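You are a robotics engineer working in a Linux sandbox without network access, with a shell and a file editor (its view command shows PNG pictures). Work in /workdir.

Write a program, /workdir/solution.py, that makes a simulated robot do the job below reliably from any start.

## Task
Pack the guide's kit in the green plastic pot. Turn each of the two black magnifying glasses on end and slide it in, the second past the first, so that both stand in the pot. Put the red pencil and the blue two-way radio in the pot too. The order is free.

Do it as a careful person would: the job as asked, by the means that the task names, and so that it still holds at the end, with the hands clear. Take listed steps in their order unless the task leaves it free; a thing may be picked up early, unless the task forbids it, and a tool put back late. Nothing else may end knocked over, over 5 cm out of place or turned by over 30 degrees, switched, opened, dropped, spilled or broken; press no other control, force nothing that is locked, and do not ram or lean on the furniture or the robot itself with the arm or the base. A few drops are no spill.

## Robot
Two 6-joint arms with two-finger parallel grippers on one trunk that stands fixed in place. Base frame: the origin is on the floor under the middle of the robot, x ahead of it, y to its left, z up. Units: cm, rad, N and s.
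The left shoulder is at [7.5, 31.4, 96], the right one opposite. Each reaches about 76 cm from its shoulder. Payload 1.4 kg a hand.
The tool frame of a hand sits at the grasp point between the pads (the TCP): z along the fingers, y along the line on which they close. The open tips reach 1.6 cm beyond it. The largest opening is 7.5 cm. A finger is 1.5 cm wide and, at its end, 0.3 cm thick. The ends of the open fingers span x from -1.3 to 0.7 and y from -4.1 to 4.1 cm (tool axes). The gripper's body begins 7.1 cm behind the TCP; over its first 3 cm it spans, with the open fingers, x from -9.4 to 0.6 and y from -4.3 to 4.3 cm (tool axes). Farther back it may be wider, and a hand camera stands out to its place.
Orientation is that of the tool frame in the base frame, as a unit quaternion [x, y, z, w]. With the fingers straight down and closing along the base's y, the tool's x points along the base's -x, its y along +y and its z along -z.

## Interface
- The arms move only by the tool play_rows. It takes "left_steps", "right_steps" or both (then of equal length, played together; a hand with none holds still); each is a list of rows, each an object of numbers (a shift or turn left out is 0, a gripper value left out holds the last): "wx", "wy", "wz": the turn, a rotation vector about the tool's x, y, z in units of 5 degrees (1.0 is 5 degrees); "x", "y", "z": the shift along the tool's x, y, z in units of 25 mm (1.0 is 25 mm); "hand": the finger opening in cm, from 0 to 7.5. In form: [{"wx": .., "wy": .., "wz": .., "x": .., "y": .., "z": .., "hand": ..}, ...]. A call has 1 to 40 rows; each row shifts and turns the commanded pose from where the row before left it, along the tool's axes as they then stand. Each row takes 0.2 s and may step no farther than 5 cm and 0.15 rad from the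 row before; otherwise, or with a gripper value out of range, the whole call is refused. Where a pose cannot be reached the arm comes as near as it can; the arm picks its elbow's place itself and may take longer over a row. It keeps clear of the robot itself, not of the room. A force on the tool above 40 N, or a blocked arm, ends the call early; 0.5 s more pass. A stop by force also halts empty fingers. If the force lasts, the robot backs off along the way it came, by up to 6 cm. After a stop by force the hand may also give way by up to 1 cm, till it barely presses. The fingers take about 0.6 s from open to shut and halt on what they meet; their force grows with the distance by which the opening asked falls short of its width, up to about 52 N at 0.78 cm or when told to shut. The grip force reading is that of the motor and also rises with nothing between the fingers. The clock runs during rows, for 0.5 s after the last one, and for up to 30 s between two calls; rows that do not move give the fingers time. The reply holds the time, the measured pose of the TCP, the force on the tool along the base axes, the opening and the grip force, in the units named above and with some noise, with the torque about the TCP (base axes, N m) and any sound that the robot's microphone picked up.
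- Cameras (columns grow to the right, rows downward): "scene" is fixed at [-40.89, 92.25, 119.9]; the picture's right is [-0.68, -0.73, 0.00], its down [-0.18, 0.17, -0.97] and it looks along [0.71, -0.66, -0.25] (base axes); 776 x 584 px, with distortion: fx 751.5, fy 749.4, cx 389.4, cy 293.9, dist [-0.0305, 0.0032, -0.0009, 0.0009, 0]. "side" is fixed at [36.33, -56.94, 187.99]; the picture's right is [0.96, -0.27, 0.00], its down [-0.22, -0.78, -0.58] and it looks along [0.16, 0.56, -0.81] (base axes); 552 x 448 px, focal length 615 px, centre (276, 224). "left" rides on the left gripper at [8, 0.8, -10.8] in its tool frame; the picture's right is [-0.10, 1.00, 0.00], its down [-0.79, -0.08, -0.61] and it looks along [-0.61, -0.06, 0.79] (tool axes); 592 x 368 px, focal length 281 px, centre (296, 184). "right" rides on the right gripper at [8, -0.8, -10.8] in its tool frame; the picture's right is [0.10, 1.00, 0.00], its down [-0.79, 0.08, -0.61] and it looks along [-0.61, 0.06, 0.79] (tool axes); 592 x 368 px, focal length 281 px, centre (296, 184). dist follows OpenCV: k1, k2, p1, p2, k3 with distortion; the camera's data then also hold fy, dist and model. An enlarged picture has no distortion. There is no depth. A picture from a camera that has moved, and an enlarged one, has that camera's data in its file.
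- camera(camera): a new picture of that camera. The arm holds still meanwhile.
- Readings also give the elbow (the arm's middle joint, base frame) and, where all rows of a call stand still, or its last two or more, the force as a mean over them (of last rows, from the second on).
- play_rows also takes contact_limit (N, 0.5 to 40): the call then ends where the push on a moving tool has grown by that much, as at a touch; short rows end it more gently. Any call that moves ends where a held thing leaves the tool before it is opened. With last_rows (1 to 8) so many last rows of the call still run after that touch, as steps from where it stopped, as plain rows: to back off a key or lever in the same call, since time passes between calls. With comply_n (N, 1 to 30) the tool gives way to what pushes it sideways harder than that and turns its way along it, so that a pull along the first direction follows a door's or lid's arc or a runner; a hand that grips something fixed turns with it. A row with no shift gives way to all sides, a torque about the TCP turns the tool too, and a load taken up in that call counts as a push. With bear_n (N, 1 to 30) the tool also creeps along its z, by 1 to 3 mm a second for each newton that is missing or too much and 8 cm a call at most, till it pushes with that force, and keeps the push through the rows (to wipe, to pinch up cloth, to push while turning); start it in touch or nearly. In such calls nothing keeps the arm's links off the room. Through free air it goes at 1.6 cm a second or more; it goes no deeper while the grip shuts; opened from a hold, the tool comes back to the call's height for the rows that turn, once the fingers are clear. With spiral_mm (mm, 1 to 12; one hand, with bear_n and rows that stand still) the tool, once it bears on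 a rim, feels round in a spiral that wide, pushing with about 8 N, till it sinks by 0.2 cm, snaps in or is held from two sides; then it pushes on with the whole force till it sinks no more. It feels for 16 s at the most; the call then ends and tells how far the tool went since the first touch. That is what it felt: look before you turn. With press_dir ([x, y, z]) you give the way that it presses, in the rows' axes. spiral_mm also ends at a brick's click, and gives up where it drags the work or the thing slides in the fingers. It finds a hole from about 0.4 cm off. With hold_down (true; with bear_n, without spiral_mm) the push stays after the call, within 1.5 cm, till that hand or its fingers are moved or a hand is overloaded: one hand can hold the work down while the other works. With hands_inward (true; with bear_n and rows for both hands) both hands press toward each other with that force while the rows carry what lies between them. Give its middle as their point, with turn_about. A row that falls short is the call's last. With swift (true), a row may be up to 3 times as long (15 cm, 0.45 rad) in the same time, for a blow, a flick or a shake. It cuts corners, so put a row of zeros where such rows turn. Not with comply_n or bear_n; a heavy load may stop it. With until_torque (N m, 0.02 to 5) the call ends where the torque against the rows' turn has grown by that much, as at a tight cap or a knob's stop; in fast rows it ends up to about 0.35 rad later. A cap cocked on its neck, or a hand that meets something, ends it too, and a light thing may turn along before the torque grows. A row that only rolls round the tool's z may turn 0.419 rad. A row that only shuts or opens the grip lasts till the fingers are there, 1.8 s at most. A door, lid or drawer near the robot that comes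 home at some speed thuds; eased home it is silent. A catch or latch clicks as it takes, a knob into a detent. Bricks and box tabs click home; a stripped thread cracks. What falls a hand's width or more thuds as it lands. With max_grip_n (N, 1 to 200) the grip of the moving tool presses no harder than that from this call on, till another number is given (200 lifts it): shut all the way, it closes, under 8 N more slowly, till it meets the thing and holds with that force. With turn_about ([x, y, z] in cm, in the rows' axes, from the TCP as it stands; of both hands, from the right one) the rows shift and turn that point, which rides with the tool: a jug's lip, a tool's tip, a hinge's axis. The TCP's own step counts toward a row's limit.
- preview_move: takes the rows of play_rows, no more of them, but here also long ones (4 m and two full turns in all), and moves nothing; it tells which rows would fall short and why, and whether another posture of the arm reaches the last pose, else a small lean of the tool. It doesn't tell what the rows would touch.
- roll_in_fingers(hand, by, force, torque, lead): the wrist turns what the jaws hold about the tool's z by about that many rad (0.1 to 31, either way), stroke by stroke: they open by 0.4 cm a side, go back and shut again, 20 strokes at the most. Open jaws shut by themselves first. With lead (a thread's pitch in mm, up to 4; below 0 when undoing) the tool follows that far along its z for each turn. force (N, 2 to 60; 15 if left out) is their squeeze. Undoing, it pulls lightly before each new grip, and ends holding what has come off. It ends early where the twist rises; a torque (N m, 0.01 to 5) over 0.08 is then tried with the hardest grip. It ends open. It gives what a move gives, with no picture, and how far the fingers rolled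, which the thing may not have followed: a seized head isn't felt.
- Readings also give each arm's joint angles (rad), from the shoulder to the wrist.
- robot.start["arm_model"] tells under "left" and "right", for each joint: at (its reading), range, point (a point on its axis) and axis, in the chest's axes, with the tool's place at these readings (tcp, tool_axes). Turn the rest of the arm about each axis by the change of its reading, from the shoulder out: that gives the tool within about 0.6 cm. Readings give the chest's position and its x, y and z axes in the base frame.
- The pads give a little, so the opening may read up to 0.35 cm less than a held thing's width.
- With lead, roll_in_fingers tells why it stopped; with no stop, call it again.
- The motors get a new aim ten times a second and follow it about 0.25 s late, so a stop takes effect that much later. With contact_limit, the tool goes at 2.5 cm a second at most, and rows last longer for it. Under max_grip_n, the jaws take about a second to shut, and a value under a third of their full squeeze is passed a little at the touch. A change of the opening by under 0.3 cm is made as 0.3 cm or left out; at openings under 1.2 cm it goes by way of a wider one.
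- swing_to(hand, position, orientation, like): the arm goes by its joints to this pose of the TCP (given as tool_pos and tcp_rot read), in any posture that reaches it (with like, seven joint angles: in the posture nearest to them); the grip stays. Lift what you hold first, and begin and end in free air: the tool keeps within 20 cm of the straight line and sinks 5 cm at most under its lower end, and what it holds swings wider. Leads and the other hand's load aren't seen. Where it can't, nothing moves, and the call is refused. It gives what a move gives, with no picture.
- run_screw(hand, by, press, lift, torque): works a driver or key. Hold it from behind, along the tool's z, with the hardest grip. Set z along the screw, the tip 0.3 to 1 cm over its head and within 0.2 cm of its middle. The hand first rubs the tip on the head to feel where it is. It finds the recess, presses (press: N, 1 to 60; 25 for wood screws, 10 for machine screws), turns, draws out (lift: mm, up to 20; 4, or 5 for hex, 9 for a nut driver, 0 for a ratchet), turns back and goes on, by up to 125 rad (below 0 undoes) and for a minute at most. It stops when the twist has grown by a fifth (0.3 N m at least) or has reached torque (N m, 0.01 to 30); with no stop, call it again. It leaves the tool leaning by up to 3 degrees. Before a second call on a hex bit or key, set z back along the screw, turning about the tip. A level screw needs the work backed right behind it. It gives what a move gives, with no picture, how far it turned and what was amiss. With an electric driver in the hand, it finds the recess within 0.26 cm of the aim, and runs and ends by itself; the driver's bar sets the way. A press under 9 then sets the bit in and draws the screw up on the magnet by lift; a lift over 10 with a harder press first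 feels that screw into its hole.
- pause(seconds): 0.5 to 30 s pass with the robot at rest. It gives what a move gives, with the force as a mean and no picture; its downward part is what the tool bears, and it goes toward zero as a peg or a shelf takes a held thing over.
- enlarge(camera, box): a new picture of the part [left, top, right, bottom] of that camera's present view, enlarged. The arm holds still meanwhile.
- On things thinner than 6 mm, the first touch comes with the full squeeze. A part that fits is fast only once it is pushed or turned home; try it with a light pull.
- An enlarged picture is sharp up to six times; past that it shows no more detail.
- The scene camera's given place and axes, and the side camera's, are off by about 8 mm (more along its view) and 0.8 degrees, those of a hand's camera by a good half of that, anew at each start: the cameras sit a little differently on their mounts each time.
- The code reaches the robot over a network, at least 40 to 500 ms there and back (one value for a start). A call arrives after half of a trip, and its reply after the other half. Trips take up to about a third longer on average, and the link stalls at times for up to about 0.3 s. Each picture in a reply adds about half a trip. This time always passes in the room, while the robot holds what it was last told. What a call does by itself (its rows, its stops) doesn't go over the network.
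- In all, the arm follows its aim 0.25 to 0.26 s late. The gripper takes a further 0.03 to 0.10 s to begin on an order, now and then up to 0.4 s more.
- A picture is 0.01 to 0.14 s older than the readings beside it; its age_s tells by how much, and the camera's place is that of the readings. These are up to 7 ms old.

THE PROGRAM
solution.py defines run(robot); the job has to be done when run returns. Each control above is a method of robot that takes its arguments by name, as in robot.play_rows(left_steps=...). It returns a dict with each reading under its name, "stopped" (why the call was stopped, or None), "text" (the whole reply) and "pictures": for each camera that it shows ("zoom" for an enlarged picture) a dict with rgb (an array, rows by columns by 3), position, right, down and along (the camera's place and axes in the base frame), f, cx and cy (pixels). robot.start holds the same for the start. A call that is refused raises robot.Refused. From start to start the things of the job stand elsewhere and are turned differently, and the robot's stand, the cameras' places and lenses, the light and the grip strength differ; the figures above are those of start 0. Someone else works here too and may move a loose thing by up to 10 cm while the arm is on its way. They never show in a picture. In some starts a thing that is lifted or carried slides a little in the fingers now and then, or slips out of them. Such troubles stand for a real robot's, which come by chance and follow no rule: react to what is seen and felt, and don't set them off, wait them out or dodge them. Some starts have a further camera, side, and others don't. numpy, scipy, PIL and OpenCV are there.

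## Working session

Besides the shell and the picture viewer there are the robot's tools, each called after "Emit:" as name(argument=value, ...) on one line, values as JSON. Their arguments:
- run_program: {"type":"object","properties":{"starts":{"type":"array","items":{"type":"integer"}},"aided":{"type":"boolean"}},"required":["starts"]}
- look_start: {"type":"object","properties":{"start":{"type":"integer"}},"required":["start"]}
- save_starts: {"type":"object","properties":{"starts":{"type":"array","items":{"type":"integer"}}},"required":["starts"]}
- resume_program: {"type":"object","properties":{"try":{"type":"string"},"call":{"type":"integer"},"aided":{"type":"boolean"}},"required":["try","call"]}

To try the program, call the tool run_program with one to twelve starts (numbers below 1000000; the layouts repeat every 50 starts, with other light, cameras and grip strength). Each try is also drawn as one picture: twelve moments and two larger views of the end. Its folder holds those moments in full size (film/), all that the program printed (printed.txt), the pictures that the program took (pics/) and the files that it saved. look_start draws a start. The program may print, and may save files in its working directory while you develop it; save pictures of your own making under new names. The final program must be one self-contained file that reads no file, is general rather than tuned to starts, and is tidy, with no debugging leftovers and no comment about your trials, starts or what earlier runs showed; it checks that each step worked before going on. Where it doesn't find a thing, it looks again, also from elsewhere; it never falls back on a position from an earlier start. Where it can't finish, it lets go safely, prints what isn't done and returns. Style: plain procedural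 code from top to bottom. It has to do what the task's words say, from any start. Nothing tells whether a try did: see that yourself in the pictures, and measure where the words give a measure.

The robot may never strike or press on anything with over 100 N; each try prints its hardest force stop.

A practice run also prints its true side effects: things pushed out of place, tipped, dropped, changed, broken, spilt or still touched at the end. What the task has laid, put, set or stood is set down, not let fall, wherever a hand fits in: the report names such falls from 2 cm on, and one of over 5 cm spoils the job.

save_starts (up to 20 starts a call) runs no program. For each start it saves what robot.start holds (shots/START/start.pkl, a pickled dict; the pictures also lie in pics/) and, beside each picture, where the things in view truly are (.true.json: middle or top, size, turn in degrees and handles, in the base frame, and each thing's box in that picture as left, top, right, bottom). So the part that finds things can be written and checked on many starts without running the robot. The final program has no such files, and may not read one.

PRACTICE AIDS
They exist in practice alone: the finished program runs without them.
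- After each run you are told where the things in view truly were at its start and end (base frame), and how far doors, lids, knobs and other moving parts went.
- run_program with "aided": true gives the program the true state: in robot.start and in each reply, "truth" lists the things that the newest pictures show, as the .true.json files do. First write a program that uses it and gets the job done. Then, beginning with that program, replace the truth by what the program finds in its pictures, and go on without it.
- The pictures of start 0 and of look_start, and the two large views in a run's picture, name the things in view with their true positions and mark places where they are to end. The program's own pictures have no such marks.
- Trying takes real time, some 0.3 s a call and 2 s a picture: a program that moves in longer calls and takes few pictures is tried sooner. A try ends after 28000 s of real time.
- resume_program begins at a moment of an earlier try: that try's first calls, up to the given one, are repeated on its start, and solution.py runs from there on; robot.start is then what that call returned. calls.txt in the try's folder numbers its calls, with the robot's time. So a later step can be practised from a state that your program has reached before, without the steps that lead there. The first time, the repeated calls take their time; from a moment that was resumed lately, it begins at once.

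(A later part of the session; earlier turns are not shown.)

```bash
cd /workdir && ls && wc -l src/*.py
```

```text
dev
pics
runs
shots
solution.py
src
src_v1
src_v2
start0
  221 src/a_base.py
  299 src/b_vision.py
  361 src/c_world.py
  124 src/d_plan.py
  178 src/d_plan2.py
  107 src/e_move.py
  366 src/f_act.py
 1656 total
```

```bash
cd /workdir && cat src/a_base.py src/b_vision.py
```

```text
"""Pack two magnifying glasses, a two-way radio and a pencil into the green pot.

Lengths are in cm and angles in rad. A pose is a 4 x 4 matrix in the base frame. A thing's own frame has its origin at
the end that goes down into the pot, z along the thing, x across its broad side and y through its thin side.
"""
from contextlib import suppress
from types import SimpleNamespace

import cv2
import numpy as np
from scipy.ndimage import map_coordinates
from scipy.spatial import cKDTree
from scipy.spatial.transform import Rotation

HANDS = ('left', 'right')
DEG = np.pi / 180
X, Y, Z = np.eye(3)
COUNTER_Z, COUNTER_DEPTH = 70.0, 35.0
POT_HEIGHT, POT_RADIUS, POT_FLOOR = 12.0, 6.5, 0.35

UPPER_ARM, FOREARM, WRIST_LINK, SHOULDER_OUT, ELBOW_OFFSET = 26.4, 25.23, 7.4, 2.0, 0.24
WRIST_IN_TOOL = np.array([-4.27, 0.0, -16.65])
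FINGER_CUTS = [(1.55, -0.4, 0.0, 0.18), (0.5, -1.14, 0.0, 0.37), (-0.8, -2.3, 0.05, 0.57), (-2.2, -3.57, 0.1, 1.07),
               (-3.6, -5.3, 0.2, 1.68), (-4.9, -7.5, 0.25, 2.25), (-6.2, -9.4, 0.25, 2.45)]
JOINT_LOW = np.array([-1.9, -1.5, 0.0, -1.536, -1.536, -2.06])
JOINT_HIGH = np.array([1.9, 2.06, 3.05, 1.536, 1.536, 2.06])


# ---------------------------------------------------------------- geometry

def unit(v):
    return v / np.maximum(np.linalg.norm(v, axis=-1, keepdims=True), 1e-9)


def frame(rotation, position):
    rotation, position = np.asarray(rotation, float), np.asarray(position, float)
    pose = np.zeros(np.broadcast_shapes(rotation.shape[:-2], position.shape[:-1]) + (4, 4))
    pose[..., :3, :3], pose[..., :3, 3], pose[..., 3, 3] = rotation, position, 1
    return pose


def shift(offset):
    return frame(np.eye(3), offset)


def spin(vector):
    vector = np.asarray(vector, float)
    rotation = Rotation.from_rotvec(vector.reshape(-1, 3)).as_matrix()
    return frame(rotation.reshape(vector.shape[:-1] + (3, 3)), np.zeros(3))


def turn(axis, angle):
    return spin(np.asarray(angle, float)[..., None] * axis)


def inverse(pose):
    back = np.swapaxes(pose[..., :3, :3], -1, -2)
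    return frame(back, -(back @ pose[..., :3, 3:])[..., 0])


def place(pose, points):
    return points @ np.swapaxes(pose[..., :3, :3], -1, -2) + pose[..., None, :3, 3]


def difference(pose, other):
    """The turn and the shift, along the base axes, that take other to pose."""
    return np.r_[Rotation.from_matrix(pose[:3, :3] @ other[:3, :3].T).as_rotvec(), pose[:3, 3] - other[:3, 3]]


def nudge(pose, change):
    return frame(spin(change[..., :3])[..., :3, :3] @ pose[..., :3, :3], pose[..., :3, 3] + change[..., 3:])


def combinations(*values):
    return [grid.ravel() for grid in np.meshgrid(*values, indexing='ij')]


def disc(radius, z, x=0.0, corners=12):
    angle = np.linspace(0, 2 * np.pi, corners, endpoint=False)
    return np.c_[x + radius * np.cos(angle), radius * np.sin(angle), np.full(corners, z)]


def lathe(profile, x=0.0, corners=12):
    return np.vstack([disc(radius, z, x, corners) for radius, z in profile])


def box(xs, ys, zs):
    return np.column_stack(combinations(xs, ys, zs))


def beads(start, end, radius, count):
    """A row of balls, each as x, y, z and radius."""
    return np.c_[np.linspace(start, end, count), np.full(count, radius)]


# ---------------------------------------------------------------- the things

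def glass_shape():
    """Convex parts for the outline, inner points for the search, balls for the clearance, and how it is held.

    Each thing is held by its rod: at one of the holds, best first, where it has this width; the fingers come at gap.
    """
    section = disc(0.5, 0, x=3.77, corners=8)
    stations = shift([0, 0, 4.3]) @ turn(Y, np.arange(21) * np.pi / 10)
    hoops = place(stations, section)
    parts = [('black', np.vstack(hoops[i:i + 2])) for i in range(20)]
    parts.append(('black', lathe([(0.63, 8.5), (0.63, 18.25)])))
    black = np.vstack([np.c_[hoops[:20].mean(1), np.full(20, 0.55)], beads(9.2 * Z, 17.8 * Z, 0.62, 11)])
    lens = np.c_[box([-2, 0, 2], [0], [2.3, 4.3, 6.3]), np.full(9, 0.55)]
    return SimpleNamespace(parts=parts, inner=[('black', black[:, :3])], balls=np.vstack([black, lens]), hub=4.3 * Z,
                           anchors=np.array([[0, 0, 15.0], [0, 0, 0.5]]), rests=[lying(0.58)],
                           holds=np.outer([15.0, 16.3, 12.0], Z), width=1.2, gap=3.2)


def pencil_shape():
    """The painted part alone; room is left for the point at either end."""
    return SimpleNamespace(parts=[('red', lathe([(0.44, 0), (0.44, 12.55)]))],
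                           inner=[('red', np.linspace(0.2 * Z, 12.35 * Z, 16))],
                           balls=beads(-1.0 * Z, 13.55 * Z, 0.45, 19), hub=6.3 * Z,
                           anchors=np.array([[0, 0, 3.0], [0, 0, 9.5]]), rests=[lying(0.4)],
                           holds=np.outer([11.5, 7.0], Z), width=0.8, gap=3.2)


def radio_shape():
    corner = lathe([(0.6 * np.cos(a), 0.6 * np.sin(a)) for a in np.linspace(-np.pi / 2, np.pi / 2, 5)], corners=8)
    body = (box([-2.25, 2.25], [-1.03, 1.03], [0.6, 10.7])[:, None] + corner).reshape(-1, 3)
    parts = [('blue', body), ('black', lathe([(0.68, 11.3), (0.38, 18.45)], x=1.5)),
             ('black', lathe([(0.63, 11.3), (0.63, 12.7)], x=-1.5))]
    inner = [('blue', box([-2.4, 2.4], [-1.2, 1.2], [0.5, 3.8, 7.3, 10.7])),
             ('black', np.linspace([1.5, 0, 12.5], [1.5, 0, 18], 6))]
    block = box([-2, -0.7, 0.7, 2], [-0.8, 0.8], np.linspace(0.9, 10.4, 8))
    balls = np.vstack([np.c_[block, np.full(len(block), 0.9)], beads([1.5, 0, 12], [1.5, 0, 18], 0.55, 8),
                       [[-1.5, 0, 12, 0.7]]])
    rests = [np.eye(4), lying(1.65), lying(1.65) @ turn(Z, np.pi), lying(2.85) @ turn(Z, np.pi / 2),
             lying(2.85) @ turn(Z, -np.pi / 2)]
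    return SimpleNamespace(parts=parts, inner=inner, balls=balls, hub=5.6 * Z,
                           anchors=np.array([[0, 0, 2.0], [0, 0, 6.0]]), rests=rests,
                           holds=np.outer([15.2, 16.6], Z) + 1.5 * X, width=1.0, gap=5.0)


def pot_shape():
    parts = [('green', lathe([(4.45, 0), (4.68, 0.3), (6.0, 10.5)], corners=36)),
             ('green', lathe([(6.25, 10.45), (6.48, 11.85), (6.42, 12)], corners=36))]
    wall = lathe([(4.5 + 0.135 * z, z) for z in np.arange(0.5, 12, 1.1)], corners=36)
    return SimpleNamespace(parts=parts, inner=[('green', lathe([(4.3, 0.5), (5.1, 6), (6, 11.5)]))],
                           balls=np.c_[wall, np.full(len(wall), 0.45)], anchors=np.array([[0, 0, 3.0], [0, 0, 8.0]]),
                           hub=6 * Z, rests=[np.eye(4)])


def upright(rest):
    return rest[2, 2] > 0.7


def lying(height):
    """A thing on its broad side, its own z along the base's x."""
    return frame(np.array([Y, Z, X]).T, height * Z)


SHAPES = {'pot': pot_shape(), 'glass': glass_shape(), 'radio': radio_shape(), 'pencil': pencil_shape()}


# ---------------------------------------------------------------- the arms

def joints_for(shoulder, tool):
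    """The elbow-up joint angles for tool poses. The first is the arm's bearing and the fifth is zero when straight."""
    wrist = place(tool, WRIST_IN_TOOL[None])[..., 0, :] - shoulder
    bearing = np.arctan2(wrist[..., 1], wrist[..., 0])
    out = np.stack([np.cos(bearing), np.sin(bearing), 0 * bearing], -1)
    fingers, side = tool[..., :3, 2], tool[..., :3, 0]
    yaw = np.arcsin(np.clip((fingers * np.cross(Z, out)).sum(-1), -1, 1))
    dip = (np.arctan2((fingers * out).sum(-1), fingers[..., 2]) + 1) % (2 * np.pi) - 1
    reach = (wrist * out).sum(-1) - WRIST_LINK * np.sin(dip) - SHOULDER_OUT
    rise = wrist[..., 2] - WRIST_LINK * np.cos(dip)
    stretch = (reach ** 2 + rise ** 2 - UPPER_ARM ** 2 - FOREARM ** 2) / (2 * UPPER_ARM * FOREARM)
    bend = np.arccos(np.clip(stretch, -1, 0.955))
    lift = np.arctan2(reach, rise) - np.arctan2(FOREARM * np.sin(bend), UPPER_ARM + FOREARM * np.cos(bend))
    hinge = np.cos(dip)[..., None] * out - np.sin(dip)[..., None] * Z
    roll = np.arctan2((np.cross(hinge, side) * fingers).sum(-1), (hinge * side).sum(-1))
    return np.stack([bearing, lift, bend + ELBOW_OFFSET, dip - lift - bend - ELBOW_OFFSET, yaw, roll], -1)


def link_frames(shoulder, joints):
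    """The frames of the upper arm, the forearm, the wrist link and the tool; each link runs along its z."""
    bearing, lift, elbow, pitch, yaw, roll = np.moveaxis(joints, -1, 0)
    upper = shift(shoulder) @ turn(Z, bearing) @ shift(SHOULDER_OUT * X) @ turn(Y, lift)
    fore = upper @ shift(UPPER_ARM * Z) @ turn(Y, elbow - ELBOW_OFFSET)
    link = fore @ shift(FOREARM * Z) @ turn(Y, pitch + ELBOW_OFFSET)
    tool = link @ shift(WRIST_LINK * Z) @ turn(X, -yaw) @ turn(Z, roll) @ shift(-WRIST_IN_TOOL)
    return upper, fore, link, tool


def within_reach(shoulder, tools):
    """The nearest poses that keep off the joints' ends."""
    return link_frames(shoulder, np.clip(joints_for(shoulder, tools), JOINT_LOW + 0.02, JOINT_HIGH - 0.02))[3]


def joint_room(joints):
    """The least angle left to a joint's end; each cm that the arm is short of full stretch counts as 0.08."""
    unstretched = (UPPER_ARM + FOREARM) * (1 - np.cos((joints[..., 2] - ELBOW_OFFSET) / 2))
    return np.minimum(np.minimum(joints - JOINT_LOW, JOINT_HIGH - joints).min(-1), 0.08 * unstretched)


def finger_parts(opening):
    """The two fingers as convex slices in the tool frame, from the tips back."""
    cuts = [box([0.7, back], opening / 2 + np.array([inner, outer]), [z]) for z, back, inner, outer in FINGER_CUTS]
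    return [np.vstack(cuts[i:i + 2]) * [1, side, 1] for i in range(len(cuts) - 1) for side in (-1, 1)]


def hand_parts(opening):
    rail = box([0.7, -8.6], [-4.4, 4.4], [-5.6, -8.9])
    motor = lathe([(3.0, -8.9), (3.0, -20)], x=-4.27)
    stalk = box([-2, 8], [-1.2, 1.2], [-11.4, -12.8])
    camera = box([7.2, 10.4], [-2.2, 2.2], [-10.4, -13.8])
    return finger_parts(opening) + [rail, motor, stalk, camera]


def link_parts():
    """Convex parts of the upper arm, the forearm and the wrist link in their frames."""
    return ([lathe([(4.5, -4), (4.5, 30)])], [lathe([(4.6, -4), (3.4, 28)], x=-0.5)],
            [lathe([(3.6, -3), (3.6, 5)]), box([-9, 0], [-3.1, 3.1], [4.2, 10.6])])


# ---------------------------------------------------------------- pictures

def spread_of(degrees, cm):
    return np.r_[np.broadcast_to(degrees, 3) * DEG, np.broadcast_to(cm, 3)]


EDGE_LOSS = 0.6  # pixels by which a colour ends short of a thing's outline
FINE = spread_of(3, 0.35)
LOOSE = spread_of(15, 3)
RESTING = spread_of([0.4, 0.4, 30], [6, 6, 0.08])
UNMOVED = spread_of([0.4, 0.4, 2], [0.25, 0.25, 0.08])
AS_SEEN = spread_of([5, 5, 20], [3, 3, 1.2])
IN_FINGERS = spread_of([2.5, 3, 1.2], [0.3, 0.12, 0.2])


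def ramp(value, off, on):
    return np.clip((value - off) / (on - off), 0, 1)


def colour_maps(rgb):
    """For each colour that matters, how well each pixel shows it, from 0 to 1."""
    image = cv2.GaussianBlur(rgb.astype(np.float32), (0, 0), 0.7)
    red, blue = (np.log((image[..., c] + 6) / (image[..., 1] + 6)) for c in (0, 2))
    bright = image.max(2)
    bright /= max(np.percentile(bright, 75), 90)
    maps = {'green': ramp(red, 0.0, -0.28) * ramp(blue, -0.1, -0.33),
            'blue': ramp(blue - red, 0.15, 0.45),
            'red': ramp(red + blue, 0.15, 0.6) * ramp(red, 0.4, 0.65), 'bright': bright}
    maps['wood'] = ramp(red - blue, 0.28, 0.6) * ramp(red, 0.05, 0.25)
    plain = (1 - maps['green']) * (1 - maps['blue'])
    maps['grey'] = ramp(bright, 0.85, 0.55) * plain * (1 - maps['wood'])
    maps['black'] = ramp(bright, 0.62, 0.32) * plain * ramp(red - blue, 0.8, 0.4)
    return maps


def picture_pose(picture):
    return frame(np.array([picture['right'], picture['down'], picture['along']]).T, picture['position'])


def make_view(picture, name, body, mount):
    """A picture together with its camera, which rides at mount on a body whose pose is uncertain."""
    rgb = picture['rgb']
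    lens = np.array([[picture['f'], 0, picture['cx']], [0, picture.get('fy', picture['f']), picture['cy']], [0, 0, 1]])
    if picture.get('dist') is not None:
        rgb = cv2.undistort(rgb, lens, np.array(picture['dist'], float))
    return SimpleNamespace(name=name, body=body, mount=mount, focal=np.diag(lens)[:2], centre=lens[:2, 2] - 0.5,
                           size=np.array(rgb.shape[1::-1]), maps=colour_maps(rgb),
                           blocked=np.full(rgb.shape[:2], np.inf, np.float32))


def project(view, points):
    """Pixels and depths of points."""
    camera = view.body.pose @ view.mount
    local = (points - camera[:3, 3]) @ camera[:3, :3]
    return local[..., :2] / np.maximum(local[..., 2:], 0.5) * view.focal + view.centre, local[..., 2]


def on_level(view, pixels, height):
    """The points at this height that the pixels show."""
    camera = view.body.pose @ view.mount
    rays = np.c_[(pixels - view.centre) / view.focal, np.ones(len(pixels))] @ camera[:3, :3].T
    return camera[:3, 3] + rays * ((height - camera[2, 3]) / np.minimum(rays[:, 2], -1e-3))[:, None]


def lookup(image, pixels):
    column = np.clip(pixels[..., 0] + 0.5, 0, image.shape[1] - 1).astype(int)
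    return image[np.clip(pixels[..., 1] + 0.5, 0, image.shape[0] - 1).astype(int), column]


def visible(view, pixels, depth):
    inside = ((pixels > 2) & (pixels < view.size - 3)).all(-1)
    return inside & (depth > 3) & (depth < lookup(view.blocked, pixels))


def paint(view, clouds):
    """The mask of these convex parts."""
    mask = np.zeros(view.size[::-1], np.uint8)
    for cloud in clouds:
        hull = cv2.convexHull(np.clip(project(view, cloud)[0], -8000, 8000).astype(np.float32))
        cv2.fillConvexPoly(mask, np.round(hull * 8).astype(np.int32), 1, shift=3)
    return mask


def block(view, clouds, margin, ahead=0.0):
    """Notes from which depth on the parts, grown by margin, hide what lies behind them."""
    for cloud in clouds:
        depth = project(view, cloud)[1]
        if depth.max() > 1:
            mask = cv2.distanceTransform(1 - paint(view, [cloud]), cv2.DIST_L2, 3)
            mask = mask <= margin * view.focal[0] / max(depth.mean(), 8)
            view.blocked[mask] = np.minimum(view.blocked[mask], depth.min() - ahead)


# ---------------------------------------------------------------- fitting shapes to pictures

def body_at(pose, spread):
    """A pose to be fitted, with what is expected of it and how far it may turn and shift from that."""
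    return SimpleNamespace(pose=pose, expected=pose, spread=np.asarray(spread, float), holder=None)


def outline(view, parts, pose):
    """Points on the visible outline in the thing's frame, their outward normals in the picture and their colours."""
    points, normals, colours = [], [], []
    for colour, cloud in parts:
        pixels, depth = project(view, place(pose, cloud))
        corners = cv2.convexHull(pixels.astype(np.float32), returnPoints=False)[:, 0]
        following = np.roll(corners, -1)
        sides = pixels[following] - pixels[corners]
        lengths = np.linalg.norm(sides, axis=1) + 1e-6
        ends = np.cumsum(lengths)
        spacing = max(0.35 * view.focal[0] / max(depth.mean(), 5), 1.5, ends[-1] / 200)
        along = np.arange(spacing / 2, ends[-1], spacing)
        side = np.searchsorted(ends, along)
        back = ((ends[side] - along) / lengths[side])[:, None]
        points.append(cloud[corners[side]] * back + cloud[following[side]] * (1 - back))
        normals.append(unit(sides[side][:, ::-1] * [1, -1]))
        colours += [colour] * len(side)
    points, normals, colours = np.vstack(points), np.vstack(normals), np.array(colours)
    pixels, depth = project(view, place(pose, points))
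    inside = ((pixels > 0) & (pixels < view.size)).all(1)
    outer = (lookup(paint(view, [place(pose, cloud) for _, cloud in parts]), pixels + 1.8 * normals) == 0) | ~inside
    keep = outer & visible(view, pixels, depth)
    return points[keep], normals[keep], colours[keep], keep.sum() / max(outer.sum(), 1)


def find_edges(view, parts, pose, reach):
    """Looks along the outline's normals, up to reach cm, for where the thing's colour ends."""
    points, normals, colours, share = outline(view, parts, pose)
    if len(points) < 12:
        return None
    pixels, depth = project(view, place(pose, points))
    scale = view.focal[0] / depth.mean()
    step = max(0.5, scale / 16)
    count = int(max(reach * scale, 1.6) / step) + 1
    offsets = np.arange(-count - 3, count + 4) * step
    probes = pixels[:, None] + offsets[:, None] * normals[:, None]
    profile = np.zeros(probes.shape[:2])
    for colour in set(colours):
        line = probes[colours == colour]
        profile[colours == colour] = map_coordinates(view.maps[colour], [line[..., 1], line[..., 0]], order=1,
                                                     mode='nearest')
    width = 2 * count + 1
    fall = sum(profile[:, 3 - k:3 - k + width] - profile[:, 3 + k:3 + k + width] for k in (1, 2, 3)) / 3
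    offsets = offsets[3:-3]
    best = (fall * (1 - 0.5 * (offsets / offsets[-1]) ** 2)).argmax(1)
    strength = fall[np.arange(len(best)), best]
    weight = np.maximum(fall - 0.6 * strength[:, None], 0) * (np.abs(np.arange(width) - best[:, None]) <= 3) + 1e-9
    offset = weight @ offsets / weight.sum(1)
    good = (strength > 0.3) & (best > 0) & (best < width - 1)
    if good.sum() < 10:
        return None
    close = good & (np.abs(offset - np.median(offset[good])) < 0.7 + 0.08 * scale)
    return SimpleNamespace(view=view, points=points[good], normals=normals[good], scale=scale, share=share,
                           edges=(pixels + offset[:, None] * normals)[good], quality=close.mean())


def misfit(sighting):
    """How far each outline point lies outside its edge, and the change of that with the thing and with the camera."""
    view, thing = sighting.view, sighting.body.pose
    camera = view.body.pose @ view.mount
    points = place(thing, sighting.points)
    pixels, depth = project(view, points)
    slope = sighting.normals * view.focal
    slope = np.c_[slope, -(sighting.normals * (pixels - view.centre)).sum(1)] / depth[:, None] @ camera[:3, :3].T
    by_thing = np.c_[np.cross(points - thing[:3, 3], slope), slope]
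    by_camera = -np.c_[np.cross(points - view.body.pose[:3, 3], slope), slope]
    return ((pixels - sighting.edges) * sighting.normals).sum(1), by_thing, by_camera


def slippage(body):
    """How far a held body has left its place in the fingers, in units of IN_FINGERS, with the slopes of that."""
    tool, implied = body.holder.pose, body.pose @ inverse(body.in_hand)
    by_holder = -np.kron(np.eye(2), tool[:3, :3].T) / IN_FINGERS[:, None]
    lever = np.eye(6)
    lever[3:, :3] = np.cross(np.eye(3), implied[:3, 3] - body.pose[:3, 3]).T
    return -by_holder @ difference(implied, tool), -by_holder @ lever, by_holder


def adjust(bodies, sightings, tolerances):
    """Moves the bodies till the outlines lie on their edges. Each sighting may have blurred edges of its own."""
    start = {id(body): 6 * i for i, body in enumerate(bodies)}
    size = 6 * len(bodies) + len(sightings)
    blur = np.zeros(len(sightings))
    for tolerance in tolerances:
        stiffness = np.concatenate([body.spread for body in bodies] + [[0.6 + 0.05 * s.scale for s in sightings]]) ** -2
        matrix = np.diag(stiffness)
        pull = stiffness * np.concatenate([difference(body.pose, body.expected) for body in bodies] + [blur])
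        terms = []
        for body in bodies:
            if body.holder is not None:
                error, by_thing, by_holder = slippage(body)
                terms.append((error, by_thing, by_holder, body, body.holder, 1 / (1 + (error / 1.5) ** 2), None))
        for i, sighting in enumerate(sightings):
            error, by_thing, by_camera = misfit(sighting)
            error = error + blur[i] - EDGE_LOSS
            noise = 0.35 + 0.025 * sighting.scale
            weight = min(1, 20 / len(error)) / noise ** 2 / (1 + (error / (noise + tolerance * sighting.scale)) ** 2)
            terms.append((error, by_thing, by_camera, sighting.body, sighting.view.body, weight, 6 * len(bodies) + i))
            sighting.error = np.median(np.abs(error)) / noise
        for error, by_first, by_second, first, second, weight, blurred in terms:
            slopes = np.zeros((len(error), size))
            if blurred is not None:
                slopes[:, blurred] = 1
            for body, slope in ((first, by_first), (second, by_second)):
                if id(body) in start:
                    slopes[:, start[id(body)]:start[id(body)] + 6] = slope
            matrix += slopes.T @ (slopes * weight[:, None])
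            pull += slopes.T @ (weight * error)
        change = -np.linalg.solve(matrix, pull)
        blur += change[6 * len(bodies):]
        for i, body in enumerate(bodies):
            body.pose = nudge(body.pose, change[6 * i:6 * i + 6])


def trace(views, parts, guess, spread, reaches=(1.0, 0.6, 0.35, 0.25)):
    """Fits a shape to the pictures, starting near the answer. Gives the sightings that bear it out."""
    body = body_at(guess, spread)
    sightings = []
    for reach in reaches:
        sightings = [s for s in (find_edges(view, parts, body.pose, reach) for view in views) if s is not None]
        for sighting in sightings:
            sighting.body = body
        adjust([body], sightings, (reach / 2, reach / 4, reach / 8))
    for sighting in sightings:
        error = misfit(sighting)[0]
        keep = np.abs(error - np.median(error)) < 1.0 + 0.12 * sighting.scale
        sighting.points, sighting.normals, sighting.edges = (
            sighting.points[keep], sighting.normals[keep], sighting.edges[keep])
    return [s for s in sightings if s.quality > 0.45 and s.share > 0.15 and len(s.points) >= 10]


def support(sightings):
    return sum(s.quality ** 2 * s.share for s in sightings)


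def evidence(view, colour, depth):
    """A map of where a colour shows. Of black, only what is as thin as a handle counts."""
    scale = view.focal[0] / max(depth, 10)
    image = view.maps[colour]
    if colour == 'black':
        image = cv2.morphologyEx(image, cv2.MORPH_TOPHAT, np.ones((int(2.6 * scale) + 2,) * 2, np.uint8))
    return cv2.GaussianBlur(image, (0, 0), max(0.25 * scale, 0.5))


def likeness(views, shape, poses):
    """For each pose, how well the pictures show the thing's colours at its inner points."""
    values = []
    for view in views:
        for colour, points in shape.inner:
            pixels, depth = project(view, place(poses, points))
            shown = lookup(evidence(view, colour, np.median(depth[:, 0])), pixels)
            values.append(np.where(visible(view, pixels, depth), shown, 0.25))
    return np.hstack(values).mean(1)


def best_fit(views, shape, poses, score, spread, tries):
    """Traces the likeliest few poses that differ and gives the sightings of the best."""
    marks = place(poses, shape.balls[::max(len(shape.balls) // 5, 1), :3])
    score, fits = score.copy(), [[]]
    while len(fits) <= tries and score.max(initial=0) > 0.26:
        best = score.argmax()
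        fits.append(trace(views, shape.parts, poses[best], spread))
        score[np.linalg.norm(marks - marks[best], axis=2).max(1) < 1.3] = 0
    return max(fits, key=support)


def scatter(poses, pivot, spread, count):
    """Poses strewn about the given ones, turned about their point pivot."""
    change = np.random.default_rng(0).normal(size=(count, len(poses), 6)) * spread
    change[0] = 0
    return (nudge(poses @ shift(pivot), change) @ shift(-pivot)).reshape(-1, 4, 4)


def fit_near(views, shape, guesses, pivot, strew, spread, count):
    """Finds a thing near one of the guessed poses, of which the first is the likeliest."""
    poses = scatter(np.array(guesses), pivot, strew, count)
    score = likeness(views, shape, poses)
    poses = scatter(poses[np.argsort(-score)[:count // 60]], shape.anchors.mean(0), np.minimum(strew, FINE), 20)
    away = np.linalg.norm(place(poses, shape.anchors) - place(guesses[0], shape.anchors), axis=2).mean(1)
    return best_fit(views, shape, poses, likeness(views, shape, poses) - 0.01 * away, spread, 2)


def resting_poses(view, shape, rests):
    """Poses on the counter that put the thing's colour where the picture has it."""
    depth = project(view, np.array([50, 5, COUNTER_Z]))[1]
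    rows, columns = np.nonzero((evidence(view, shape.inner[0][0], depth) > 0.35) & np.isinf(view.blocked))
    turns = turn(Z, np.arange(0, 360, 360 if shape is SHAPES['pot'] else 7.5) * DEG)
    poses = []
    for rest in rests:
        for anchor in place(rest, shape.anchors):
            spots = on_level(view, np.c_[columns, rows], COUNTER_Z + anchor[2])
            spots = spots[(spots[:, 0] > 22) & (spots[:, 0] < 85) & (np.abs(spots[:, 1]) < 65)]
            spots = np.unique(np.round(spots / 0.7), axis=0) * 0.7
            spots = spots[::len(spots) * len(rests) // 1200 + 1]
            spots[:, 2] = COUNTER_Z + anchor[2]
            poses.append((shift(spots)[:, None] @ turns @ shift(-anchor) @ rest).reshape(-1, 4, 4))
    return np.vstack(poses)
```

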